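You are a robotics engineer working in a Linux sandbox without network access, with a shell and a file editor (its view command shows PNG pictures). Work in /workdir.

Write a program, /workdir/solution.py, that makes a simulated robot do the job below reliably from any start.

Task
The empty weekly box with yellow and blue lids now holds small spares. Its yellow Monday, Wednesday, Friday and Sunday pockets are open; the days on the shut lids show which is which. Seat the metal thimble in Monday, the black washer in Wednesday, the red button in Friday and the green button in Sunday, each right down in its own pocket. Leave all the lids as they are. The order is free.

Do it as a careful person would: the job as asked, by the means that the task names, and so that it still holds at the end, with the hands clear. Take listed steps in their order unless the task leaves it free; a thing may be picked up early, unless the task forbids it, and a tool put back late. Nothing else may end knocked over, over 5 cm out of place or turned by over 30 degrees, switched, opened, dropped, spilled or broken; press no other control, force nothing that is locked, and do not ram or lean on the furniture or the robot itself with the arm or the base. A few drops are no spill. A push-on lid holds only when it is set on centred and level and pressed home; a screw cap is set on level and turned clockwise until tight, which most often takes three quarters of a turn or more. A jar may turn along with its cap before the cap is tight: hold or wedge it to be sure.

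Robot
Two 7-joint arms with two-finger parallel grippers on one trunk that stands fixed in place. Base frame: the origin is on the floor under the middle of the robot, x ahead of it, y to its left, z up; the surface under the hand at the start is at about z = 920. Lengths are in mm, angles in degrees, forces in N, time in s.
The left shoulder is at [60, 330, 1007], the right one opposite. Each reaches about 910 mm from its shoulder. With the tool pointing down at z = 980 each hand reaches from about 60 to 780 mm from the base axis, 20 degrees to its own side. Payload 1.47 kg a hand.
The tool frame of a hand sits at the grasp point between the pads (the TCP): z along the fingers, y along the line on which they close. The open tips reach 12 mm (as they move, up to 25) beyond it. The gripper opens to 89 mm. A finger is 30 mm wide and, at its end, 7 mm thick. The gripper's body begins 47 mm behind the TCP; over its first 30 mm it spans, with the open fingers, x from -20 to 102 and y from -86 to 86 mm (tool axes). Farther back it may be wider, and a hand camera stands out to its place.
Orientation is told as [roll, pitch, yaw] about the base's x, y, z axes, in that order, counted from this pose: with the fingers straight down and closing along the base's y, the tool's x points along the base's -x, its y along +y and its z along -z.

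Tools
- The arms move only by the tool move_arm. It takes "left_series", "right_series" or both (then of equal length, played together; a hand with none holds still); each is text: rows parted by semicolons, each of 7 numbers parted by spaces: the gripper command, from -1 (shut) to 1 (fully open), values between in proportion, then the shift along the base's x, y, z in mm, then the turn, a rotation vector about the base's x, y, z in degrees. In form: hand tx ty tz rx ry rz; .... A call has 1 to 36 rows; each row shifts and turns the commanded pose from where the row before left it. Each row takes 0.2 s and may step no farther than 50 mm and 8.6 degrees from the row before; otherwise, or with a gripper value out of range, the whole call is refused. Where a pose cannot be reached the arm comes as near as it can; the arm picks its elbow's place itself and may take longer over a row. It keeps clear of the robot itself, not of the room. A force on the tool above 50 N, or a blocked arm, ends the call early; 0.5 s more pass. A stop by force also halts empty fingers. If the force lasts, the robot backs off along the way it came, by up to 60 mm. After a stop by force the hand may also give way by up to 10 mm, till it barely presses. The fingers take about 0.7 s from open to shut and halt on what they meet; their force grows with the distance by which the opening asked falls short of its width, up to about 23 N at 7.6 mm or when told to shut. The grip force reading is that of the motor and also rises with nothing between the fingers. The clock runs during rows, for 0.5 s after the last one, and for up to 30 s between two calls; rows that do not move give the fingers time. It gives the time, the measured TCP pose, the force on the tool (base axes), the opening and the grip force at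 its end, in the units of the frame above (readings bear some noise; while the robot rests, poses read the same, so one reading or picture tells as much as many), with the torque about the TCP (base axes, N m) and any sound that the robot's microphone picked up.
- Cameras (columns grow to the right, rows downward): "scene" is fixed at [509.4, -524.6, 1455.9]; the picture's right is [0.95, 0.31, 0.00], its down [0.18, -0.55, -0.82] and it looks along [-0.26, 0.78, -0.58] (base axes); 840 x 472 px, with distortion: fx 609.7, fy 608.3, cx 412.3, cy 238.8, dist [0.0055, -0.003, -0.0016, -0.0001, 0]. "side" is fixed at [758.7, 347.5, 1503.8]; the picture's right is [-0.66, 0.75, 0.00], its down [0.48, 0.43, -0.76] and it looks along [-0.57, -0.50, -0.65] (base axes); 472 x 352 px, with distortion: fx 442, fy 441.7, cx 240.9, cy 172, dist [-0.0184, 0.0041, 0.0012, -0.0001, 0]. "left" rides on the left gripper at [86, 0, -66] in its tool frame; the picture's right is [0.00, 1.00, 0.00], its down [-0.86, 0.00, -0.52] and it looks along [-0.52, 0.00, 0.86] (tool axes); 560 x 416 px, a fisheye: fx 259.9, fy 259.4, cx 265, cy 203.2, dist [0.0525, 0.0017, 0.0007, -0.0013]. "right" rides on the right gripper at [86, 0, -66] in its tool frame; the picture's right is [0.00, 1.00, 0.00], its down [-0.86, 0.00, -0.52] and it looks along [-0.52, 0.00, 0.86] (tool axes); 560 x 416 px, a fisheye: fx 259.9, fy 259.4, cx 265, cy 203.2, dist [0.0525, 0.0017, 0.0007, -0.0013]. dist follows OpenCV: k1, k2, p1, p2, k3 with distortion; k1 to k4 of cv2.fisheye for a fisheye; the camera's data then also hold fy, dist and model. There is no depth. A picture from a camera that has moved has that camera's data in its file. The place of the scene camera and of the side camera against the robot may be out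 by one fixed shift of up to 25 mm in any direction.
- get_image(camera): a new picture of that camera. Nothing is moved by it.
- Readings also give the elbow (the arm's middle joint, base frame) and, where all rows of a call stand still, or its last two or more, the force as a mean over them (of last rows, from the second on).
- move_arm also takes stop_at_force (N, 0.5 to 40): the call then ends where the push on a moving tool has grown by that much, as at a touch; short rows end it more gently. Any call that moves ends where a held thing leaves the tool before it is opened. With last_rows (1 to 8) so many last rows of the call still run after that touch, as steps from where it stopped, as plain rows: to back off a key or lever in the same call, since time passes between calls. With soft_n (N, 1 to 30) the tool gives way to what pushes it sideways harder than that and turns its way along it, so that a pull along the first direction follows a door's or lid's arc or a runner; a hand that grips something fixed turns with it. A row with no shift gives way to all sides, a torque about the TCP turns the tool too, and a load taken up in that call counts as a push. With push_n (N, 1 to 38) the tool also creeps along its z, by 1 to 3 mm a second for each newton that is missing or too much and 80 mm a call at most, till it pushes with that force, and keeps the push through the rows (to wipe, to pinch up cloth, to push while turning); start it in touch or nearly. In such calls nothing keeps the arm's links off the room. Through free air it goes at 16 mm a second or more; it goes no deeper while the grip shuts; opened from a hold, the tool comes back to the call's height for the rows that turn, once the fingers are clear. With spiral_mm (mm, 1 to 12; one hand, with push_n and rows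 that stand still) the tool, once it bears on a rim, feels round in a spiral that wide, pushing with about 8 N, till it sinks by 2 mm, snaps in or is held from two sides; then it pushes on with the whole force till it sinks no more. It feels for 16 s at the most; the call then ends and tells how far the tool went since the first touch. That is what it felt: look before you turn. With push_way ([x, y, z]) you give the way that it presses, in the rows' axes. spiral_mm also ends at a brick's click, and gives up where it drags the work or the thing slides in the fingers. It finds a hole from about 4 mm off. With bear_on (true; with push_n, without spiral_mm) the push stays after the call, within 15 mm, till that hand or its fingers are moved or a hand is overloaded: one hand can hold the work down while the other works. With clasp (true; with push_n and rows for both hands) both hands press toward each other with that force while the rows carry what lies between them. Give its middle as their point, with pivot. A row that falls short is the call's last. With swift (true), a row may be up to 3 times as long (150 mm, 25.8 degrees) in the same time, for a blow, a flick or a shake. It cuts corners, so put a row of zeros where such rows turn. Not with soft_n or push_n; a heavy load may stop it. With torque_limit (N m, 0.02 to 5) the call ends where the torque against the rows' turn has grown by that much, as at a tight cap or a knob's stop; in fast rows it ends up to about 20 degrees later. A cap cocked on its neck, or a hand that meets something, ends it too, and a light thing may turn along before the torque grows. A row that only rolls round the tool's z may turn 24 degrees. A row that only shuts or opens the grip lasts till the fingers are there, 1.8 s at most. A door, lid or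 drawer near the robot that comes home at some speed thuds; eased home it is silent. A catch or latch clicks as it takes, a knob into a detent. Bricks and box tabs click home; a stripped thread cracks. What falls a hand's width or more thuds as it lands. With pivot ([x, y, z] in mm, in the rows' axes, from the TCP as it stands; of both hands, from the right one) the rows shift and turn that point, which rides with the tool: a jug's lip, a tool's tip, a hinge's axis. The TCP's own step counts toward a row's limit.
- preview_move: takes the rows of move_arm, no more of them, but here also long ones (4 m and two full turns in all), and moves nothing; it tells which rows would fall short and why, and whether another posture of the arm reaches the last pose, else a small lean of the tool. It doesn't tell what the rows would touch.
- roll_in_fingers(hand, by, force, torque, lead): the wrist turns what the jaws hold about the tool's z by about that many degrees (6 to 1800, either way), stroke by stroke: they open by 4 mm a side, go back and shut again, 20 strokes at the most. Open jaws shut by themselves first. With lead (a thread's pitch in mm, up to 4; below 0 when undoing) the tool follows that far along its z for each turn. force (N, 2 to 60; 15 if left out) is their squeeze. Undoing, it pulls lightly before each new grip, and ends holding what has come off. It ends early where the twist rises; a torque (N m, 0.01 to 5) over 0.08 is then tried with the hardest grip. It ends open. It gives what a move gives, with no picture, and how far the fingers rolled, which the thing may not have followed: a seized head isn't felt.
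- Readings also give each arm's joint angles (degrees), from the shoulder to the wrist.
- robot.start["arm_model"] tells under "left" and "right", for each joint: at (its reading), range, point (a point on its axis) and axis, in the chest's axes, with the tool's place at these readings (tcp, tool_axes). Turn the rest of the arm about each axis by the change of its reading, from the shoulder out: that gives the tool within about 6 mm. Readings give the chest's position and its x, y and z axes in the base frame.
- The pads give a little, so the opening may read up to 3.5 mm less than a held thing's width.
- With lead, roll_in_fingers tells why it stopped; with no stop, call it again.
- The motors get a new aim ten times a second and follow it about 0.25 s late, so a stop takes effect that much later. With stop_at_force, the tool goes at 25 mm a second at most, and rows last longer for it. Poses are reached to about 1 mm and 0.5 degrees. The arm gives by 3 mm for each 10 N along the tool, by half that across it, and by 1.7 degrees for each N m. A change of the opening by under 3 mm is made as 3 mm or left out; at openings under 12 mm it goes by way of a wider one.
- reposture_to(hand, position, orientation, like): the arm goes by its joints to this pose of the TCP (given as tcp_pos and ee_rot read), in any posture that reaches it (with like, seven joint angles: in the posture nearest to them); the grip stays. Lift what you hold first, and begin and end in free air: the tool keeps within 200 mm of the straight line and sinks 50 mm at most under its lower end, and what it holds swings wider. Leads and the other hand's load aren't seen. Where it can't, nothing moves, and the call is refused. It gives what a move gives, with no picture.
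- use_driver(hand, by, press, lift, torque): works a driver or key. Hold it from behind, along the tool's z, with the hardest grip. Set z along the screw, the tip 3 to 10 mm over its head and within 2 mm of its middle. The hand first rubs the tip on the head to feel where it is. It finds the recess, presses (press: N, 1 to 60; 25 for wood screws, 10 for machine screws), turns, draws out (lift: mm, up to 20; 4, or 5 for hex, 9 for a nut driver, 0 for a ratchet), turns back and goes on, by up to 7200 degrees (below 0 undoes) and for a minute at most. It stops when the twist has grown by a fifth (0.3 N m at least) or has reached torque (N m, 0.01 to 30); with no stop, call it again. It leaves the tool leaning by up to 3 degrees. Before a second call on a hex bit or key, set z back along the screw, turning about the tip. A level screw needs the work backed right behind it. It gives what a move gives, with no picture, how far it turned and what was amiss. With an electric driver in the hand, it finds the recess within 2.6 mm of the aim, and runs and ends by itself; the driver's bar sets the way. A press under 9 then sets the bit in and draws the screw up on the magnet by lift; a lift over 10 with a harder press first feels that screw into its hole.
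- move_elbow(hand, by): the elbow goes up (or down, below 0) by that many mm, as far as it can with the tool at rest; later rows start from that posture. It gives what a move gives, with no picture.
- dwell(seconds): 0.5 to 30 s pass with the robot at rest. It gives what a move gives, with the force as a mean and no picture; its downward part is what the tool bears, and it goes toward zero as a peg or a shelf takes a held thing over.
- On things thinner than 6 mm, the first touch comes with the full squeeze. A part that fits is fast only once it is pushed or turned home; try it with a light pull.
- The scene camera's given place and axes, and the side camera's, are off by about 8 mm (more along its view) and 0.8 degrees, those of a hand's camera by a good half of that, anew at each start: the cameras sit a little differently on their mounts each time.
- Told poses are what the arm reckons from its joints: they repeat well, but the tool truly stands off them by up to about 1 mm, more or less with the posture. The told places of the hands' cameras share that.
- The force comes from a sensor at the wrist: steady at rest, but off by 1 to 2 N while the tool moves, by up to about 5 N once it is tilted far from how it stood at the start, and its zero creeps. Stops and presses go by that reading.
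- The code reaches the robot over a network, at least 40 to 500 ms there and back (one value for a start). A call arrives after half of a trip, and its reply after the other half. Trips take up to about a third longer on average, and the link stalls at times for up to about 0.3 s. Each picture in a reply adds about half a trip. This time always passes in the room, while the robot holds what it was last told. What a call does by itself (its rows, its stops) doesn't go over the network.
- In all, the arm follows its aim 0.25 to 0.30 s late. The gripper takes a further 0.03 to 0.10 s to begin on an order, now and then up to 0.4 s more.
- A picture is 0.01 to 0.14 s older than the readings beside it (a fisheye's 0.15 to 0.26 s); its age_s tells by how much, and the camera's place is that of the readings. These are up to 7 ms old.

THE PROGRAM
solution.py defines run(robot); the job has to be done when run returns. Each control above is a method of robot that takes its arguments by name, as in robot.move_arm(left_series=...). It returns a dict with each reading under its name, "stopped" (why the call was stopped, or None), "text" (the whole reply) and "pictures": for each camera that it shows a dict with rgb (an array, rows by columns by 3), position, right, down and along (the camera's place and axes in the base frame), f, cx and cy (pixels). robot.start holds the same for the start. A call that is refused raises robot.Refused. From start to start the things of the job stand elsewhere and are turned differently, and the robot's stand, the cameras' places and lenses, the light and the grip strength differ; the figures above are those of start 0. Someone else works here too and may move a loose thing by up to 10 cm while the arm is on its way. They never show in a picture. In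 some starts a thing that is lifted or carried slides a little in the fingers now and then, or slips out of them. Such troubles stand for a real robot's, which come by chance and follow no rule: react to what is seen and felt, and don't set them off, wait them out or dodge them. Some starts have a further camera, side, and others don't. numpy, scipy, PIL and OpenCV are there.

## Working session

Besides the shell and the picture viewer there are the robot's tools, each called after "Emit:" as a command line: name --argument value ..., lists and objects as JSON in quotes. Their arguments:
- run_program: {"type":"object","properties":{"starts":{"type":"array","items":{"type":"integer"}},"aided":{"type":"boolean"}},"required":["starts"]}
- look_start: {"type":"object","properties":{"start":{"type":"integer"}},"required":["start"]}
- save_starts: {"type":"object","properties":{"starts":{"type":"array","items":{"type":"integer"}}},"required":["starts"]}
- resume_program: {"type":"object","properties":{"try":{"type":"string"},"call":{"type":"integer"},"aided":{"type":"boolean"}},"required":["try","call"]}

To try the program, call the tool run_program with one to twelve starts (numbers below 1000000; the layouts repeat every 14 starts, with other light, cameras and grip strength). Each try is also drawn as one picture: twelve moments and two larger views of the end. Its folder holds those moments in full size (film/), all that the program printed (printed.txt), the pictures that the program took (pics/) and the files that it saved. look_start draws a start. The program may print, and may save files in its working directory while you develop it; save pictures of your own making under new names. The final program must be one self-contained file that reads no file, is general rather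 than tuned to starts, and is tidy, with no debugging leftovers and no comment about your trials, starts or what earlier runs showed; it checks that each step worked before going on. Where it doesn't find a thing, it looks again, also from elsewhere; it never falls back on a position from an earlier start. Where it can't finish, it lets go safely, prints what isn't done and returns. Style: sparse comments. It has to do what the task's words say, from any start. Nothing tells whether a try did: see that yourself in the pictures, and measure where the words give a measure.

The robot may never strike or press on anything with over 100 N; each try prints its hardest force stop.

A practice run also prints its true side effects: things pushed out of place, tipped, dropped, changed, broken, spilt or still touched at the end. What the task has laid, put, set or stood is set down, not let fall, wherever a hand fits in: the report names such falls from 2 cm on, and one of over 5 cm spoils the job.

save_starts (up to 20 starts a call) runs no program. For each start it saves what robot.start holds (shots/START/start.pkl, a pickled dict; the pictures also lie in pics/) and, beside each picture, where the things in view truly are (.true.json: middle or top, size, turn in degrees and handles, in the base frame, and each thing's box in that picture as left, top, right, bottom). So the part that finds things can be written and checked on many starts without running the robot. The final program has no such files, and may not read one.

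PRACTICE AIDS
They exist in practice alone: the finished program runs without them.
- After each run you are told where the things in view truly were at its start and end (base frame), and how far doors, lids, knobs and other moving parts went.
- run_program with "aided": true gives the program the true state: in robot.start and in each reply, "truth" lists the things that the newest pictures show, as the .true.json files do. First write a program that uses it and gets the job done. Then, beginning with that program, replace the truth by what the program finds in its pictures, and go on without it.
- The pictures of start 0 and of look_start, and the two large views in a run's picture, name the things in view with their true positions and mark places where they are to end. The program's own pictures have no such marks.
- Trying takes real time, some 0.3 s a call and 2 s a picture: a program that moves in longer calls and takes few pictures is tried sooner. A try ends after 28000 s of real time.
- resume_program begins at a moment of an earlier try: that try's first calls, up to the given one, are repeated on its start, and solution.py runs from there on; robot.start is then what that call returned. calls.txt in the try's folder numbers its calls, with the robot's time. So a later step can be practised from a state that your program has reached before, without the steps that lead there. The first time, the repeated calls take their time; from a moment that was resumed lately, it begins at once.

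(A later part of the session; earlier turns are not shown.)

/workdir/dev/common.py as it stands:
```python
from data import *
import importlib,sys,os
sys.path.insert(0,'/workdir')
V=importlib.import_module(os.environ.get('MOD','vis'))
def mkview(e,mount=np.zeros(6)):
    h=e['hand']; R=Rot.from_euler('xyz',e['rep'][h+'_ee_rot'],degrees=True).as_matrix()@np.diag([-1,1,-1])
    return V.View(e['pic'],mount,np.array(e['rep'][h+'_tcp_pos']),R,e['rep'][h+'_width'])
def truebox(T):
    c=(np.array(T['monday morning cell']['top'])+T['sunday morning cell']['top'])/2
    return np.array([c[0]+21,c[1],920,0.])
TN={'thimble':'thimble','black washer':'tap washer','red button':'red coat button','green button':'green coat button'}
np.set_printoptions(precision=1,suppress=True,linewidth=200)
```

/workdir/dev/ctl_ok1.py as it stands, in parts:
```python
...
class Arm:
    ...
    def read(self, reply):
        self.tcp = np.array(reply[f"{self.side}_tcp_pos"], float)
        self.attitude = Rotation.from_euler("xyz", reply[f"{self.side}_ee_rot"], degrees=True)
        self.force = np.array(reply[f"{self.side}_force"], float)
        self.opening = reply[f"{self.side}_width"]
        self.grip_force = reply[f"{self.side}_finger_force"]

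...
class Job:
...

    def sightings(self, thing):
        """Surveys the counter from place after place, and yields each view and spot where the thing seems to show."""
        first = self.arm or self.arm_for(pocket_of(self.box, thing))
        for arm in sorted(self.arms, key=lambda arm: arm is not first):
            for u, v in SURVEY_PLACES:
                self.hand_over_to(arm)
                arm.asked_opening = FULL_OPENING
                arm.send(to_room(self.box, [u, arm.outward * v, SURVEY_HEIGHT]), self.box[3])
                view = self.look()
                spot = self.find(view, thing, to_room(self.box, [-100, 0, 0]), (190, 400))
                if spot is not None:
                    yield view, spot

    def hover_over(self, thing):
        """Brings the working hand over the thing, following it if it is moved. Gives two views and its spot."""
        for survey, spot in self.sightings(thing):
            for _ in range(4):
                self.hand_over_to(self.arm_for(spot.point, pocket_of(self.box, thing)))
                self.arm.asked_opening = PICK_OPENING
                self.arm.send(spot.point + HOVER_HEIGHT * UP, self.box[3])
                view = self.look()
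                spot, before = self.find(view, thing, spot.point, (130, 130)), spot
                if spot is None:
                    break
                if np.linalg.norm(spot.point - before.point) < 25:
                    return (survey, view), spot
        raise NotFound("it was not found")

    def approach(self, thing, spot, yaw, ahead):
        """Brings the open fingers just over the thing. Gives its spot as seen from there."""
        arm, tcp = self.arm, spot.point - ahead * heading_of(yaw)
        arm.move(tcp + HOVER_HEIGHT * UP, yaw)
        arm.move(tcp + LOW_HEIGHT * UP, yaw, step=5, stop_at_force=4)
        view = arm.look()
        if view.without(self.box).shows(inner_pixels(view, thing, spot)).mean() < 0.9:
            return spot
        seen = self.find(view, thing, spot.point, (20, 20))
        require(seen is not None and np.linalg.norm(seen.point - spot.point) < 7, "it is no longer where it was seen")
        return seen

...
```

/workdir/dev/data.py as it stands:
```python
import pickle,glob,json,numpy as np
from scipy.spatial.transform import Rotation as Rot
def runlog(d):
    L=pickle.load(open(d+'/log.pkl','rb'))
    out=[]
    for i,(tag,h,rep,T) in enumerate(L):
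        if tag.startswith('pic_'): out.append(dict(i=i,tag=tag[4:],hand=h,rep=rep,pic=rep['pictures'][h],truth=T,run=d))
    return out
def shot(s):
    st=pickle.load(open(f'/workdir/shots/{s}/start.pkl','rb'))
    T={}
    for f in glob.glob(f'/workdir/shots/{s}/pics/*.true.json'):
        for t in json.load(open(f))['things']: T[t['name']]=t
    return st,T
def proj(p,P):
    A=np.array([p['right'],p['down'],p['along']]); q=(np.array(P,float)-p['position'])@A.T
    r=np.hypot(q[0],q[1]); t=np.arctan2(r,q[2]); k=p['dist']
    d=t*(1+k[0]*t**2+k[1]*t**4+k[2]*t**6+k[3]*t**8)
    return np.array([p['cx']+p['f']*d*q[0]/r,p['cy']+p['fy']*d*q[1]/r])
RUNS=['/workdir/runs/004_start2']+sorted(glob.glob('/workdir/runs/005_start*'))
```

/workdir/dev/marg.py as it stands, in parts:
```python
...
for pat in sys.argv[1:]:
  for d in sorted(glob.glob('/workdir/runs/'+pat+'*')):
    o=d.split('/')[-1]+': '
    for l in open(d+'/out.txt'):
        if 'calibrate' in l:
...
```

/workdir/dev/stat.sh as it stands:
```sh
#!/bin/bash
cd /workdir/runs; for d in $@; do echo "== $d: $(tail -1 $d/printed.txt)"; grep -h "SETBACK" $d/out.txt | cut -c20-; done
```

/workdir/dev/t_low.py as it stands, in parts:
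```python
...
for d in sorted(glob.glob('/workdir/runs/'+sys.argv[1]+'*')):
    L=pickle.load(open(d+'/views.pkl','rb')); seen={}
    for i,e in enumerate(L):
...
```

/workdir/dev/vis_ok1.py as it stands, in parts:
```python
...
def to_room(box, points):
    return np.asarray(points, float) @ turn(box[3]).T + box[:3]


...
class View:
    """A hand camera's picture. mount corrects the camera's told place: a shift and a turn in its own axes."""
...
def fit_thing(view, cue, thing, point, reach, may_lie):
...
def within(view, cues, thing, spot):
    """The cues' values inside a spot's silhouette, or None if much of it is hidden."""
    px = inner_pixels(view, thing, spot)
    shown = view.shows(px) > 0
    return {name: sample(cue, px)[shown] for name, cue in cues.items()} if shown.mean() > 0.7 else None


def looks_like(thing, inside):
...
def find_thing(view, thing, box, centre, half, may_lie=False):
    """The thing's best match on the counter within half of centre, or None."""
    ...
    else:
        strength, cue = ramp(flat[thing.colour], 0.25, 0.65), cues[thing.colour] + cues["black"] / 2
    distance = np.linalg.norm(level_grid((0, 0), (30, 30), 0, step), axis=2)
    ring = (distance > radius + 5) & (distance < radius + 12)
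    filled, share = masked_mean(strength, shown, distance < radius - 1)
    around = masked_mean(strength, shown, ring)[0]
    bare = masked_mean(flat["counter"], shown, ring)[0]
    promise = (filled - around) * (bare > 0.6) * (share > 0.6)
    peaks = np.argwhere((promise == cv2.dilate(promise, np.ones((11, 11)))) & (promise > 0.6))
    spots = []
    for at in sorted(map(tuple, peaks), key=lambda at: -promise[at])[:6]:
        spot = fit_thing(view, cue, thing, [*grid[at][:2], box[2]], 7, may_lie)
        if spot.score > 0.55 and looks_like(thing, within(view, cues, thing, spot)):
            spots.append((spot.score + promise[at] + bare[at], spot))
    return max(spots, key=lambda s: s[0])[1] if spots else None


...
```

```bash
cd /workdir/dev && cat > t_thm.py <<'E'
import pickle,glob,sys,re,numpy as np,inspect
from common import *
src=inspect.getsource(V.find_thing).replace('    peaks = np.argwhere','    DBG.update(locals())\n    peaks = np.argwhere')
V.DBG={}; exec(src,V.__dict__)
rows={}
for pat in sys.argv[1:]:
  for d in sorted(glob.glob('/workdir/runs/'+pat+'*')):
    L=pickle.load(open(d+'/views.pkl','rb')); txt=open(d+'/out.txt').read()
    m=re.search(r"fetch/approach\n    find_thing \('thimble', \(array\(\[(.*?)\]|take/approach\n    find_thing \('thimble', \(array\(\[(.*?)\]",txt)
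    P=np.array(eval(m.group(1) or m.group(2)))
    last=[i for i,e in enumerate(L) if 'approach' in e['tag']][0]
    if np.linalg.norm((L[last]['tcp']-P)[:2])>15: continue
    for i,e in enumerate(L[:last+1]):
        k=e['tag'].split('/')[0]
        if not(e['tag'].endswith('look') or 'approach' in e['tag']): continue
        v=V.View(e['pic'],e['mount'],e['tcp'],e['axes'],e['opening']); box=e['box']
        c,h={'sightings':(V.to_room(box,[-100,0,0]),(190,400)),'hover_over':(P,(130,130))}.get(k,(P,(20,20)))
        sp=V.find_thing(v,V.THIMBLE,box,c,h); D=V.DBG
        near=np.linalg.norm((D['grid']-P)[...,:2],axis=2)<9
        s=V.fit_thing(D['view'],D['cue'],V.THIMBLE,P,3,False); ins=V.within(D['view'],D['cues'],V.THIMBLE,s)
        r=[D['promise'][near].max(),(D['filled']-D['around'])[near].max(),D['bare'][near].max(),D['share'][near].max(),s.score]+([np.median(ins['light']),np.percentile(ins['tint'],85),ins['glint'].max()] if ins else [np.nan]*3)
        rows.setdefault(k if k in('sightings','hover_over') else 'low',[]).append(r)
        if sp is None or np.linalg.norm((sp.point-P)[:2])>5: print('MISS',d[-9:],i,k,np.round(r,2).tolist(),sp and sp.point)
print('promise,contrast,bare,share,score(>.55),light(>-.85),tint(<.14),glint(>.28)')
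for k,r in rows.items():
    print(k,len(r))
    for q in (0,10,50,90,100): print('  ',q,np.round(np.nanpercentile(r,q,axis=0),2).tolist())
E
python3 t_thm.py 007 008 013 014
```

```text
MISS _start303 5 sightings [0.82, 0.82, 0.94, 1.0, 0.68, -0.7, 0.09, 0.35] None
MISS _start303 8 take [0.9, 0.9, 1.0, 1.0, 0.71, -0.63, 0.1, 0.94] [360.8  73.1 920.3]
MISS start2305 5 sightings [0.87, 0.87, 0.93, 1.0, 0.6, -0.51, 0.08, 0.75] None
MISS start2709 5 sightings [0.89, 0.89, 1.0, 1.0, 0.73, -0.46, 0.06, 0.79] None
MISS start3012 5 sightings [0.0, 0.0, 1.0, 1.0, 0.03, 0.04, 0.01, 0.01] [435.9  17.1 918.5]
MISS start3012 6 hover_over [-0.0, -0.0, 1.0, 1.0, -0.01, 0.03, 0.01, 0.02] [432.4 -13.  918.5]
promise,contrast,bare,share,score(>.55),light(>-.85),tint(<.14),glint(>.28)
sightings 32
   0 [0.0, 0.0, 0.93, 1.0, 0.03, -0.7, 0.01, 0.01]
   10 [0.87, 0.87, 1.0, 1.0, 0.73, -0.54, 0.06, 0.59]
   50 [0.94, 0.94, 1.0, 1.0, 0.9, -0.46, 0.08, 0.69]
   90 [0.98, 0.98, 1.0, 1.0, 0.96, -0.31, 0.09, 0.86]
   100 [0.99, 0.99, 1.0, 1.0, 0.98, 0.04, 0.09, 0.93]
hover_over 31
   0 [-0.0, -0.0, 1.0, 1.0, -0.01, -0.53, 0.01, 0.02]
   10 [0.94, 0.94, 1.0, 1.0, 0.68, -0.46, 0.07, 0.61]
   50 [0.97, 0.97, 1.0, 1.0, 0.77, -0.41, 0.08, 0.74]
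   90 [0.99, 0.99, 1.0, 1.0, 0.81, -0.34, 0.09, 0.86]
   100 [1.0, 1.0, 1.0, 1.0, 0.88, 0.03, 0.1, 0.99]
low 29
   0 [0.84, 0.84, 0.96, 1.0, 0.67, -0.66, 0.04, 0.61]
   10 [0.89, 0.89, 1.0, 1.0, 0.73, -0.49, 0.07, 0.65]
   50 [0.96, 0.96, 1.0, 1.0, 0.79, -0.4, 0.08, 0.74]
   90 [0.98, 0.98, 1.0, 1.0, 0.84, -0.34, 0.09, 0.92]
   100 [0.99, 0.99, 1.0, 1.0, 0.86, -0.32, 0.1, 0.94]
```

```bash
cd /workdir/dev && grep "find_thing ('thimble\|PIC\|grip take" ../runs/014_start3012/out.txt | head -16 | cut -c1-120; cat >> t_thm.py <<'E'
for d,i in (('014_start2709',5),('014_start2305',5),('008_start303',5)):
    e=pickle.load(open('/workdir/runs/'+d+'/views.pkl','rb'))[i]
    v=V.View(e['pic'],e['mount'],e['tcp'],e['axes'],e['opening']); box=e['box']
    V.find_thing(v,V.THIMBLE,box,V.to_room(box,[-100,0,0]),(190,400)); D=V.DBG; pr=D['promise']
    import cv2
    peaks = np.argwhere((pr == cv2.dilate(pr, np.ones((11, 11)))) & (pr > 0.6))
    for at in sorted(map(tuple,peaks),key=lambda at:-pr[at])[:8]:
        s=V.fit_thing(D['view'],D['cue'],V.THIMBLE,[*D['grid'][at][:2],box[2]],7,False)
        print(d,D['grid'][at],round(pr[at],2),s.point,round(s.score,2),V.looks_like(V.THIMBLE,V.within(D['view'],D['cues'],V.THIMBLE,s)))
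E
python3 t_thm.py 014_start2709 | tail -20
```

```text
  PIC 0 seat/sight_box
  PIC 1 sightings/hand_over_to
  PIC 2 sightings/hand_over_to
  PIC 3 sightings/hand_over_to
  PIC 4 sightings/hand_over_to
  PIC 5 sightings/look
    find_thing ('thimble', (array([436. ,  16.9, 918.5]), 0.69, None))
  PIC 6 hover_over/look
    find_thing ('thimble', (array([432.5, -13.1, 918.5]), 0.76, None))
  PIC 7 hover_over/look
    find_thing ('thimble', (array([428.5, -39.3, 918.5]), 0.68, None))
  PIC 8 hover_over/look
    find_thing ('thimble', (array([427.5, -39.3, 918.5]), 0.71, None))
  PIC 9 fetch/approach
    find_thing ('thimble', (array([426.7, -40.3, 918.5]), 0.73, None))
grip take l 31.0 [420.7 -39.9 952.8] err [ 0.   0.4 -0. ] yaw None F [-0.1 -0.3 -0.3] w 16.6 gf 18.1 
   10 [0.86, 0.86, 1.0, 1.0, 0.73, -0.47, 0.06, 0.65]
   50 [0.88, 0.88, 1.0, 1.0, 0.75, -0.46, 0.06, 0.71]
   90 [0.89, 0.89, 1.0, 1.0, 0.77, -0.46, 0.07, 0.77]
   100 [0.89, 0.89, 1.0, 1.0, 0.77, -0.46, 0.07, 0.79]
hover_over 1
   0 [0.92, 0.92, 1.0, 1.0, 0.79, -0.44, 0.07, 0.69]
   10 [0.92, 0.92, 1.0, 1.0, 0.79, -0.44, 0.07, 0.69]
   50 [0.92, 0.92, 1.0, 1.0, 0.79, -0.44, 0.07, 0.69]
   90 [0.92, 0.92, 1.0, 1.0, 0.79, -0.44, 0.07, 0.69]
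   100 [0.92, 0.92, 1.0, 1.0, 0.79, -0.44, 0.07, 0.69]
low 1
   0 [0.88, 0.88, 1.0, 1.0, 0.67, -0.38, 0.07, 0.66]
   10 [0.88, 0.88, 1.0, 1.0, 0.67, -0.38, 0.07, 0.66]
   50 [0.88, 0.88, 1.0, 1.0, 0.67, -0.38, 0.07, 0.66]
   90 [0.88, 0.88, 1.0, 1.0, 0.67, -0.38, 0.07, 0.66]
   100 [0.88, 0.88, 1.0, 1.0, 0.67, -0.38, 0.07, 0.66]
014_start2709 [406.   96.8 932.7] 0.89 [413.  100.1 920.1] 0.76 False
014_start2709 [574.  126.8 932.7] 0.73 [572.2 125.3 920.1] 0.72 False
014_start2305 [365.3  67.4 932.7] 0.87 [368.5  69.2 920.1] 0.73 False
008_start303 [364.4  71.3 934.1] 0.82 [366.2  71.3 921.5] 0.75 False
```

```bash
cd /workdir/dev && cat > t_reach.py <<'E'
import pickle,glob,sys,re,numpy as np,inspect
from common import *
from multiprocessing import Pool
src=inspect.getsource(V.find_thing).replace('box[2]], 7, may_lie','box[2]], REACH[0], may_lie')
V.REACH=[7]; exec(src,V.__dict__)
TR={s:shot(s)[1] for s in range(14)}
def one(d):
    s=int(d.split('start')[1])%14; T=TR[s]; out=[]
    L=pickle.load(open(d+'/views.pkl','rb'))
    last=[i for i,e in enumerate(L) if 'approach' in e['tag']][0]
    P0=np.array(T['thimble']['centre'])
    if np.linalg.norm((L[last]['tcp']-P0)[:2])>15 or 'thimble: it is no longer' in open(d+'/printed.txt').read(): return out
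    for i,e in enumerate(L[:last+1]):
        k=e['tag'].split('/')[0]
        if not(e['tag'].endswith('look') or 'approach' in e['tag']): continue
        k=k if k in('sightings','hover_over') else 'low'
        v=V.View(e['pic'],e['mount'],e['tcp'],e['axes'],e['opening']); box=e['box']
        c,h={'sightings':(V.to_room(box,[-100,0,0]),(190,400)),'hover_over':(P0,(130,130))}.get(k,(P0,(20,20)))
        for r in (2,3,4,7):
            V.REACH[0]=r; sp=V.find_thing(v,V.THIMBLE,box,c,h)
            out.append(((k,r),[np.nan]*3 if sp is None else [*(sp.point-P0)[:2],sp.score]))
    return out
ds=[d for p in ('007','008','012','013','014') for d in sorted(glob.glob('/workdir/runs/'+p+'*'))]
R={}
with Pool(4) as p:
    for o in p.map(one,ds):
        for k,v in o: R.setdefault(k,[]).append(v)
np.set_printoptions(precision=2)
for k,r in sorted(R.items()):
    r=np.array(r); print(k,len(r),'miss',np.isnan(r[:,0]).sum(),'mean',np.nanmean(r[:,:2],0),'sd',np.nanstd(r[:,:2],0),'max',np.nanmax(abs(r[:,:2]),0),'minscore %.2f'%np.nanmin(r[:,2]))
E
python3 t_reach.py
```

```text
('hover_over', 2) 30 miss 0 mean [ 0.18 -0.07] sd [0.76 1.11] max [2.   2.75] minscore 0.61
('hover_over', 3) 30 miss 0 mean [ 0.33 -0.19] sd [0.75 1.24] max [2.   2.75] minscore 0.68
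('hover_over', 4) 30 miss 0 mean [ 0.37 -0.19] sd [0.77 1.24] max [2.   2.75] minscore 0.68
('hover_over', 7) 30 miss 0 mean [ 0.37 -0.19] sd [0.77 1.24] max [2.   2.75] minscore 0.68
('low', 2) 30 miss 5 mean [-0.93 -0.02] sd [1.08 1.54] max [3.   4.25] minscore 0.60
('low', 3) 30 miss 3 mean [-0.37  0.04] sd [0.89 1.64] max [2.   4.25] minscore 0.56
('low', 4) 30 miss 1 mean [-0.23 -0.19] sd [0.9  1.38] max [2.5  4.25] minscore 0.65
('low', 7) 30 miss 0 mean [-0.17 -0.3 ] sd [0.81 1.42] max [1.75 4.25] minscore 0.68
('sightings', 2) 33 miss 2 mean [-0.67 -0.1 ] sd [1.11 1.59] max [2.94 5.49] minscore 0.67
('sightings', 3) 33 miss 2 mean [-0.5   0.32] sd [0.92 1.45] max [1.98 4.49] minscore 0.73
('sightings', 4) 33 miss 2 mean [-0.3  0.6] sd [0.83 1.4 ] max [1.98 3.99] minscore 0.73
('sightings', 7) 33 miss 3 mean [-0.25  0.57] sd [0.86 1.42] max [1.98 3.99] minscore 0.75
```

```bash
cd /workdir/dev && cat build.sh && wc -l vis.py ctl.py devlog.py && diff vis.py vis_ok1.py && diff ctl.py ctl_ok1.py && cat vis.py
```

```text
#!/bin/bash
cd /workdir/dev
if [ "$1" = final ]; then cat vis.py ctl.py > ../solution.py; else cat vis.py ctl.py devlog.py > ../solution.py; fi
cat vis.py ctl.py > full.py
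python3 -m py_compile ../solution.py && (python3 -m pyflakes full.py 2>/dev/null; wc -l ../solution.py)
  465 vis.py
  412 ctl.py
   46 devlog.py
  923 total
"""Seats a thimble, a washer and two buttons in the open pockets of a weekly pill box.

Lengths are in mm, angles in degrees. The fingers don't fit into a pocket, so each thing is
held at the very fingertips and let go with the tips just above the shut lids.
"""
import copy
import itertools
import math
from collections import namedtuple

import cv2
import numpy as np
from scipy.optimize import least_squares
from scipy.spatial.transform import Rotation

COUNTER_Z = 920.0
UP = np.array([0.0, 0.0, 1.0])


# ---------------------------------------------------------------- shapes

def turn(yaw):
    return Rotation.from_euler("z", yaw, degrees=True).as_matrix()


def unit(v):
    return v / (np.linalg.norm(v, axis=-1, keepdims=True) + 1e-9)


def cuboid(xs, ys, zs):
    return np.array([[x, y, z] for x in xs for y in ys for z in zs], float)


def lathe(*rings):
    angles = np.linspace(0, 2 * np.pi, 32, endpoint=False)
    return np.array([[r * np.cos(a), r * np.sin(a), h] for r, h in rings for a in angles])


def lid(v, angle):
    plate = cuboid((-41.5, 0.3), (-15.05, 15.05), (-0.85, 0.85))
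    return Rotation.from_euler("y", angle, degrees=True).apply(plate) + [-3.0, v, 19.15]


# The box's frame: u runs from the yellow row to the blue row, v from Sunday to Monday, h up from its foot.
# A box pose is x, y, the z of its foot, and yaw.
BOX_HALF = np.array([44.5, 113.0])
POCKET_U, POCKET_FLOOR, SHUT_TOP, OPEN_TOP = -21.0, 2.0, 20.0, 61.0
OPEN_V = {"Monday": 96.0, "Wednesday": 32.0, "Friday": -32.0, "Sunday": -96.0}
SHUT_V = (64.0, 0.0, -64.0)
LIDS = [lid(v, 0) for v in SHUT_V] + [lid(v, 85) for v in OPEN_V.values()]
BOX_PIECES = ([cuboid((-43, 43), (v - 16, v + 16), (0, SHUT_TOP)) for v in range(-96, 97, 32)]
              + [cuboid((-9, 0), (v - 16, v + 16), (SHUT_TOP, OPEN_TOP)) for v in OPEN_V.values()])

# colour names the cue that sets a thing off, and grip_at is how far above its foot the fingertips take it.
# The jaws are sent to its width less squeeze: no farther, so that they don't flick it away if it slips.
Thing = namedtuple("Thing", "name day colour width height grip_at squeeze")
THIMBLE = Thing("thimble", "Monday", "metal", 19.0, 21.0, 7.5, 6.0)
DISC_HEIGHT = 4.0
DISCS = (Thing("black washer", "Wednesday", "black", 22.0, DISC_HEIGHT, 0.2, 4.0),
         Thing("red button", "Friday", "red", 25.0, DISC_HEIGHT, 0.2, 2.5),
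         Thing("green button", "Sunday", "green", 25.0, DISC_HEIGHT, 0.2, 2.5))
THINGS = (THIMBLE, *DISCS)

# Where a thing is: the point under its middle, how well it fitted, and the heading of a thimble on its side.
Spot = namedtuple("Spot", "point score heading")


def shape_of(thing, heading=None):
    if thing is not THIMBLE:
        return lathe((thing.width / 2 - 0.5, 1), (thing.width / 2 - 0.5, thing.height - 1))
    shape = lathe((9.3, 0), (7.6, 15), (6.0, 18.5), (3.0, 20.6))
    if heading is None:
        return shape
    shape = Rotation.from_euler("yz", [96, heading], degrees=True).apply(shape - 10 * UP)
    return shape - shape[:, 2].min() * UP


def to_room(box, points):
    return np.asarray(points, float) @ turn(box[3]).T + box[:3]


def to_box(box, points):
    return (np.asarray(points, float) - box[:3]) @ turn(box[3])


def pocket_of(box, thing):
    return to_room(box, [POCKET_U, OPEN_V[thing.day], POCKET_FLOOR])


# A finger, piece by piece: from and to which height above its tip, and how thick.
FINGER = ((0, 20, 7), (20, 42, 11), (42, 54, 20), (54, 80, 33))
FINGER_HALF_WIDTH = 15.0
# A thing is taken this far ahead of the TCP, so that the fingers stay off the open lid when it is over its pocket.
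AHEAD = 6.0


def tip_reach(opening):
    """How far the fingertips stand beyond the TCP; their linkage swings them out as they shut."""
    return math.sqrt(55.0 ** 2 - (opening / 2 - 8.9) ** 2) - 30.0


# ---------------------------------------------------------------- pictures

def sample(image, px):
    flat = px.astype(np.float32).reshape(-1, px.shape[-2], 2)
    return cv2.remap(image, flat, None, cv2.INTER_LINEAR, borderValue=0).reshape(px.shape[:-1] + image.shape[2:])


def level_grid(centre, half, z, step):
    xs, ys = (c + np.arange(-h, h + step / 2, step) for c, h in zip(centre, half))
    return np.stack(np.meshgrid(xs, ys, [z], indexing="ij"), -1)[:, :, 0]


def masked_mean(image, shown, area):
    """The mean of what is shown under the area laid on each pixel, and which share of it is shown."""
    kernel = area.astype(np.float32) / area.sum()
    share = cv2.filter2D(shown, -1, kernel, borderType=cv2.BORDER_CONSTANT)
    total = cv2.filter2D(image * shown, -1, kernel, borderType=cv2.BORDER_CONSTANT)
    return total / np.maximum(share, 0.05), share


def ramp(image, low, high):
    return np.clip((image - low) / (high - low), 0, 1).astype(np.float32)


class View:
    """A hand camera's picture. mount corrects the camera's told place: a shift and a turn in its own axes."""

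    def __init__(self, picture, mount, tcp, tool_axes, opening):
        self.told_position = np.array(picture["position"], float)
        self.told_axes = np.array([picture["right"], picture["down"], picture["along"]], float)
        self.focal = np.array([picture["f"], picture["fy"]])
        self.centre = np.array([picture["cx"], picture["cy"]])
        self.dist = picture["dist"]
        self.tcp, self.tool_axes, self.opening = tcp, tool_axes, opening
        self.rgb = cv2.GaussianBlur(picture["rgb"].astype(np.float32), (0, 0), 0.7)
        r, g, b = np.moveaxis(self.rgb, 2, 0)
        self.yellow = cv2.morphologyEx((np.minimum(r, g) - b) / (g + b + 40), cv2.MORPH_CLOSE, np.ones((5, 5)))
        self.blue = (b - r) / (r + b + 40)
        self.set_mount(mount)
        self.mask_gripper()

    def set_mount(self, mount):
        self.position = self.told_position + mount[:3] @ self.told_axes
        self.axes = Rotation.from_rotvec(mount[3:], degrees=True).as_matrix() @ self.told_axes

    def project(self, points):
        q = (points - self.position) @ self.axes.T
        r = np.hypot(q[..., 0], q[..., 1]) + 1e-9
        angle = np.minimum(np.arctan2(r, q[..., 2]), 1.5)
        bent = angle * np.polyval([*self.dist[::-1], 1.0], angle ** 2)
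        return q[..., :2] * (bent / r)[..., None] * self.focal + self.centre

    def mask_gripper(self):
        """shown is 1 where the picture shows the room, 0 on the gripper and outside the lens's circle."""
        mask = np.zeros(self.rgb.shape[:2], np.uint8)
        cv2.circle(mask, tuple(int(c) for c in self.centre), int(1.12 * self.focal[0]), 1, -1)
        mask[int(0.86 * len(mask)):] = 0
        tip, half = tip_reach(self.opening), self.opening / 2
        for low, high, thick in FINGER:
            for side in (-1, 1):
                piece = cuboid((-FINGER_HALF_WIDTH, FINGER_HALF_WIDTH), (side * half, side * (half + thick)),
                               (tip - low, tip - high))
                self.blot(mask, self.tcp + piece @ self.tool_axes.T)
        self.shown = cv2.erode(mask, np.ones((5, 5)), borderValue=0).astype(np.float32)

    def blot(self, mask, corners):
        cv2.fillConvexPoly(mask, cv2.convexHull(self.project(corners).round().astype(np.int32)), 0)

    def without(self, box):
        """The same view with the box masked, too."""
        view = copy.copy(self)
        view.shown = self.shown.copy()
        for corners in BOX_PIECES:
            self.blot(view.shown, to_room(box, corners))
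        return view

    def shows(self, px):
        return (sample(self.shown, px) > 0.9).astype(np.float32)

    def cues(self, near):
        """Colour cues, balanced on the counter's colour round a point."""
        px = self.project(level_grid(near, (130, 130), near[2], 5))
        colours = sample(self.rgb, px)[self.shows(px) > 0]
        if len(colours) < 50:
            colours = self.rgb[self.shown > 0]
        bright = colours[colours.sum(1) >= np.percentile(colours.sum(1), 35)]
        r, g, b = np.moveaxis(self.rgb / np.median(bright, 0), 2, 0)
        total = r + g + b + 0.15
        light = np.log(total / 3.15)
        tint = (np.maximum(np.maximum(r, g), b) - np.minimum(np.minimum(r, g), b)) / total
        warmth = np.log((r + g + 0.06) / (2 * b + 0.06))
        span = int(np.clip(16 * self.focal[0] / np.linalg.norm(near - self.position), 7, 31))
        glint = cv2.morphologyEx(light, cv2.MORPH_TOPHAT, cv2.getStructuringElement(cv2.MORPH_ELLIPSE, (span, span)))
        return {"red": (r - np.maximum(g, b)) / total / 0.4, "green": (g - np.maximum(r, b)) / total / 0.15,
                "black": -light, "metal": warmth / 0.12 - light / 0.8,
                "light": light, "tint": tint, "warmth": warmth, "glint": glint,
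                "counter": ramp(-tint, -0.11, -0.06) * ramp(light, -1.0, -0.7)}


# ---------------------------------------------------------------- finding the box

def lid_outlines(view, box):
    """Points on the yellow lids' silhouettes: box-frame places, outward pixel normals, lid numbers."""
    eye = to_box(box, view.position)
    hulls = [cv2.convexHull(view.project(to_room(box, corners)).astype(np.float32)) for corners in LIDS]
    found = []
    for number, corners in enumerate(LIDS):
        middle = corners.mean(0)
        faces = {(bit, on): corners[[i for i in range(8) if i & bit == on]].mean(0)
                 for bit in (1, 2, 4) for on in (0, bit)}
        facing = {key: (face - middle) @ (eye - face) > 0 for key, face in faces.items()}
        for i, bit in ((i, bit) for i in range(8) for bit in (2, 4) if not i & bit):
            if sum(facing[other, i & other] for other in (1, 2, 4) if other != bit) != 1:
                continue
            points = np.linspace(corners[i], corners[i | bit], 11)[1:-1]
            px = view.project(to_room(box, points))
            normals = unit(np.gradient(px, axis=0))[:, ::-1] * [1, -1]
            normals *= np.sign((px[4] - view.project(to_room(box, middle))) @ normals[4])
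            for point, outside, normal in zip(points, px + 2 * normals, normals):
                if all(cv2.pointPolygonTest(hull, tuple(outside), True) < -4
                       for other, hull in enumerate(hulls) if other != number):
                    found.append((*point, *normal, number))
    found = np.array(found).reshape(-1, 6)
    return found[:, :3], found[:, 3:5], found[:, 5].astype(int)


Edges = namedtuple("Edges", "points px normals tried hit")


def lid_edges(view, box, reach):
    """Looks up to reach pixels across the lids' outlines for the end of the yellow. tried and hit count by lid."""
    points, normals, numbers = lid_outlines(view, box)
    if not len(points):
        return Edges(points, normals, normals, np.zeros(len(LIDS)), np.zeros(len(LIDS)))
    px = view.project(to_room(box, points))
    offsets = np.arange(-reach - 1.5, reach + 1.6, 0.5)
    lines = px[:, None] + offsets[:, None] * normals[:, None]
    tried = view.shows(lines).min(1) > 0
    profile = sample(view.yellow, lines)
    fall = profile[:, :-4] - profile[:, 4:]
    best = fall[:, 1:-1].argmax(1) + 1
    before, peak, after = (fall[np.arange(len(px)), best + k] for k in (-1, 0, 1))
    hit = tried & (peak > 0.055) & (peak >= before) & (peak >= after)
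    offset = offsets[best + 2] + 0.25 * (after - before) / (2 * peak - before - after + 1e-6)
    counts = (np.bincount(numbers[which], minlength=len(LIDS)) for which in (tried, hit))
    return Edges(points[hit], (px + offset[:, None] * normals)[hit], normals[hit], *counts)


def edge_misses(view, box, edges):
    return ((view.project(to_room(box, edges.points)) - edges.px) * edges.normals).sum(1)


def fit_box(view, box, free_height=False, fewest_lids=3):
    """Draws a box pose onto the lids' edges. Gives None unless the lids in sight then fit."""
    box = np.array(box, float)
    stiffness = np.array([0.02, 0.02, 0.02 if free_height else 30.0, 0.05])
    for reach in (8, 6, 4, 3):
        edges = lid_edges(view, box, reach)
        if len(edges.px) < 30:
            return None
        box = box + least_squares(lambda d: np.r_[edge_misses(view, box + d, edges), d * stiffness],
                                  np.zeros(4), loss="soft_l1", f_scale=0.5).x
    edges = lid_edges(view, box, 3)
    in_sight = edges.tried >= 12
    # An open lid may stand before something yellow, so only the shut ones must each show.
    missing = (in_sight & (edges.hit < 0.3 * edges.tried))[:len(SHUT_V)]
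    fits = (in_sight.sum() >= fewest_lids and edges.hit.sum() >= 0.7 * edges.tried.sum() and not missing.any()
            and np.median(np.abs(edge_misses(view, box, edges))) < 1.3)
    return box if fits else None


def still_there(view, box):
    """Whether the lids' edges that a view shows, however few, are where the box's pose puts them."""
    edges = lid_edges(view, box, 6)
    return edges.hit.sum() >= 0.6 * edges.tried.sum()


def rough_box(view, foot_z):
    """The best match, at any yaw, for three shut yellow lids beside a blue row; None if there is none."""
    step = 3.0
    grid = level_grid((520, 0), (330, 510), foot_z + SHUT_TOP, step)
    px = view.project(grid)
    shown = view.shows(px)
    yellow, blue = ramp(sample(view.yellow, px), 0.13, 0.25), ramp(sample(view.blue, px), -0.02, 0.08)
    patch = level_grid((0, 0), (150, 150), 0, step)
    best, best_score = None, 0.12
    for yaw in range(-180, 180, 5):
        u, v, _ = np.moveaxis(patch @ turn(yaw), 2, 0)
        row = (np.abs(u + 23.5) < 19) & (np.abs(v) < 144)
        shut = row & (np.min([np.abs(v - at) for at in SHUT_V], 0) < 15)
        on_lids, share = masked_mean(yellow, shown, shut)
        between = masked_mean(yellow, shown, row & ~shut & (u < -18))[0]
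        behind = masked_mean(blue, shown, (np.abs(u - 24) < 20) & (np.abs(v) < BOX_HALF[1]))[0]
        score = np.maximum(on_lids - 0.7 * between, 0) * np.minimum(behind, 0.6) * np.minimum(share + 0.3, 1)
        at = np.unravel_index(score.argmax(), score.shape)
        if score[at] > best_score:
            best, best_score = np.array([*grid[at][:2], foot_z, yaw]), score[at]
    return best


def find_box(view, last, free_height=False):
    """The box's pose, near its last one or else anywhere in the view; None if it isn't seen."""
    box = None if last is None else fit_box(view, last, free_height)
    if box is None:
        rough = rough_box(view, COUNTER_Z if last is None else last[2])
        box = None if rough is None else fit_box(view, rough, free_height)
    return box


def calibrate(views, boxes, felt_z=None):
    """The camera's mount and the box's pose that explain all the views together, or None if none do."""
    views = [copy.copy(view) for view in views]
    edges = [lid_edges(view, box, 4) for view, box in zip(views, boxes)]

    def misses(x):
        for view in views:
            view.set_mount(x[:6])
        priors = [x[:3] / 10, x[3:6], [] if felt_z is None else np.full(100, x[8] - felt_z)]
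        return np.concatenate([edge_misses(view, x[6:], e) for view, e in zip(views, edges)] + priors)

    x = np.r_[np.zeros(6), boxes[0]]
    for _ in range(2):
        x = least_squares(misses, x, loss="soft_l1", f_scale=0.5).x
        worst = np.percentile(np.abs(misses(x)), 80)
        for view in views:
            view.mask_gripper()
        edges = [lid_edges(view, x[6:], 3) for view in views]
    if worst > 1.5 or any(e.hit.sum() < 0.6 * e.tried.sum() for e in edges):
        return None
    return x[:6], x[6:]


# ---------------------------------------------------------------- finding the things

def outline(view, points, count=48):
    """Evenly spaced pixels on a convex shape's silhouette, and their outward normals."""
    hull = cv2.convexHull(view.project(points).astype(np.float32))[:, 0]
    ring = np.vstack([hull, hull[:1]])
    length = np.r_[0, np.cumsum(np.linalg.norm(np.diff(ring, axis=0), axis=1))]
    at = np.linspace(0, length[-1], count, endpoint=False)
    px = np.stack([np.interp(at, length, ring[:, k]) for k in (0, 1)], 1)
    normals = unit(np.roll(px, -1, 0) - np.roll(px, 1, 0))[:, ::-1] * [1, -1]
    return px, normals * np.sign(((px - px.mean(0)) * normals).sum())


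def fit_shape(view, cue, shape, point, reach):
    """Slides a shape on its level till the cue drops best across its silhouette. Gives its point and a score to 1."""
    point, score = np.array(point, float), 0.0
    for span, step in ((reach, 1.0), (1.0, 0.25)):
        shifts = level_grid((0, 0), (span, span), 0, step).reshape(-1, 3)
        middle = point + shape.mean(0)
        px, normals = outline(view, point + shape)
        px = px + (view.project(middle + shifts) - view.project(middle))[:, None]
        inner, outer = px - 1.5 * normals, px + 1.5 * normals
        shown = view.shows(inner) * view.shows(outer)
        drop = np.tanh(2 * (sample(cue, inner) - sample(cue, outer)))
        scores = (drop * shown).sum(1) / np.maximum(shown.sum(1), 0.5 * len(normals))
        point, score = point + shifts[scores.argmax()], scores.max()
    return point, float(score)


def fit_thing(view, cue, thing, point, reach, may_lie):
    spot = Spot(*fit_shape(view, cue, shape_of(thing), point, reach), None)
    if thing is THIMBLE and may_lie:
        lying = max((Spot(*fit_shape(view, cue, shape_of(thing, heading), spot.point, 5), heading)
                     for heading in range(0, 360, 20)), key=lambda s: s.score)
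        if lying.score > spot.score + 0.1:
            return lying
    return spot


def inner_pixels(view, thing, spot):
    px, _ = outline(view, spot.point + shape_of(thing, spot.heading))
    return px.mean(0) + np.linspace(0.1, 0.8, 8)[:, None, None] * (px - px.mean(0))


def within(view, cues, thing, spot):
    """The cues' values inside a spot's silhouette, or None if much of it is hidden."""
    px = inner_pixels(view, thing, spot)
    shown = view.shows(px) > 0
    return {name: sample(cue, px)[shown] for name, cue in cues.items()} if shown.mean() > 0.7 else None


def looks_like(thing, inside):
    if inside is None:
        return False
    light, tint = np.median(inside["light"]), np.median(inside["tint"])
    if thing is THIMBLE:
        return light > -0.85 and np.percentile(inside["tint"], 85) < 0.14 and inside["glint"].max() > 0.28
    if thing.colour == "black":
        return light < -1.3 and tint < 0.12
    return np.median(inside[thing.colour]) > 0.5


def find_thing(view, thing, box, centre, half, may_lie=False):
    """The thing's best match on the counter within half of centre, or None."""
    view, step, radius = view.without(box), 1.5, thing.width / 2
    cues = view.cues(np.array([*centre[:2], box[2]]))
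    grid = level_grid(centre, np.add(half, 25), box[2] + 0.6 * thing.height, step)
    px = view.project(grid)
    shown = view.shows(px)
    flat = {name: sample(cue, px) for name, cue in cues.items()}
    if thing is THIMBLE:
        # It mirrors the counter, so it shows a deeper shade of the counter's own colour.
        warmth = cv2.morphologyEx(flat["warmth"], cv2.MORPH_CLOSE, np.ones((7, 7)))
        usual = cv2.medianBlur((ramp(warmth, -0.5, 0.5) * 255).astype(np.uint8), 31) / 255 - 0.5
        grey = ramp(-flat["tint"], -0.17, -0.12) * ramp(flat["light"], -1.2, -0.9)
        strength, cue = ramp(warmth - usual, 0.015, 0.07) * grey, cues["metal"]
    elif thing.colour == "black":
        strength, cue = ramp(flat["black"], 0.8, 1.3) * ramp(-flat["tint"], -0.2, -0.12), cues["black"]
    else:
        strength, cue = ramp(flat[thing.colour], 0.25, 0.65), cues[thing.colour] + cues["black"] / 2
    distance = np.linalg.norm(level_grid((0, 0), (30, 30), 0, step), axis=2)
    ring = (distance > radius + 5) & (distance < radius + 12)
    filled, share = masked_mean(strength, shown, distance < radius - 1)
    around = masked_mean(strength, shown, ring)[0]
    bare = masked_mean(flat["counter"], shown, ring)[0]
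    promise = (filled - around) * (bare > 0.6) * (share > 0.6)
    peaks = np.argwhere((promise == cv2.dilate(promise, np.ones((11, 11)))) & (promise > 0.6))
    spots = []
    for at in sorted(map(tuple, peaks), key=lambda at: -promise[at])[:6]:
        spot = fit_thing(view, cue, thing, [*grid[at][:2], box[2]], 7, may_lie)
        if spot.score > 0.55 and looks_like(thing, within(view, cues, thing, spot)):
            spots.append((spot.score + promise[at] + bare[at], spot))
    return max(spots, key=lambda s: s[0])[1] if spots else None


def in_pocket(view, thing, box):
    """Whether enough of the thing's grey pocket shows its colour, or for the thimble its shine."""
    name, level, share = {"metal": ("light", -0.35, 0.03), "black": ("black", 2.1, 0.38)}.get(
        thing.colour, (thing.colour, 0.25, 0.28))
    floor = level_grid((POCKET_U, OPEN_V[thing.day]), (16, 12), min(POCKET_FLOOR + thing.height, 18), 1)
    cue = view.cues(to_room(box, [-100, 0, 0]))[name]
    return (sample(cue, view.project(to_room(box, floor))) > level).mean() > share


def held_offset(view, thing, box, ahead):
    """Where a held disc sits ahead of and beside the TCP, along the box's u and v; None if that doesn't show."""
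    expected = view.tcp + turn(box[3]) @ [ahead, 0, -tip_reach(view.opening) - thing.grip_at]
    cue = view.cues(np.array([*view.tcp[:2], box[2]]))["black"]
    point, score = fit_shape(view, cue, shape_of(thing), expected, 8)
    ahead, beside, _ = (point - view.tcp) @ turn(box[3])
    return np.array([ahead, beside]) if score > 0.75 and abs(beside) < 2.5 else None


def way_is_clear(views, box, way):
    """Whether the views show only bare counter and flat things along a way of points."""
    middle, half = (way.min(0) + way.max(0)) / 2, np.ptp(way, axis=0)[:2] / 2 + 50
    grid = level_grid(middle, half, box[2], 3)
    swept = np.zeros(grid.shape[:2], bool)
    for start, end in zip(way, way[1:]):
        along, across = (grid - start) @ unit(end - start), (grid - start) @ np.cross(UP, unit(end - start))
        swept |= (along > 0) & (along < np.linalg.norm(end - start) + 34) & (np.abs(across) < 34)
    swept &= (np.abs(to_box(box, grid)[..., :2]) > BOX_HALF + 15).any(-1)
    swept &= np.linalg.norm(grid - way[0], axis=-1) > 32
    unseen, taken = np.ones_like(swept), np.zeros_like(swept)
    for view in views:
        px = view.project(grid)
        shown = cv2.erode(view.without(box).shows(px), np.ones((5, 5))) > 0
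        unseen &= ~shown
        taken |= shown & (sample(view.cues(middle)["counter"], px) < 0.5)
        for spot in filter(None, (find_thing(view, disc, box, middle, half) for disc in DISCS)):
            swept &= np.linalg.norm(grid - spot.point, axis=-1) > 19
    return not cv2.erode((swept & (unseen | taken)).astype(np.uint8), np.ones((3, 3))).any()
```

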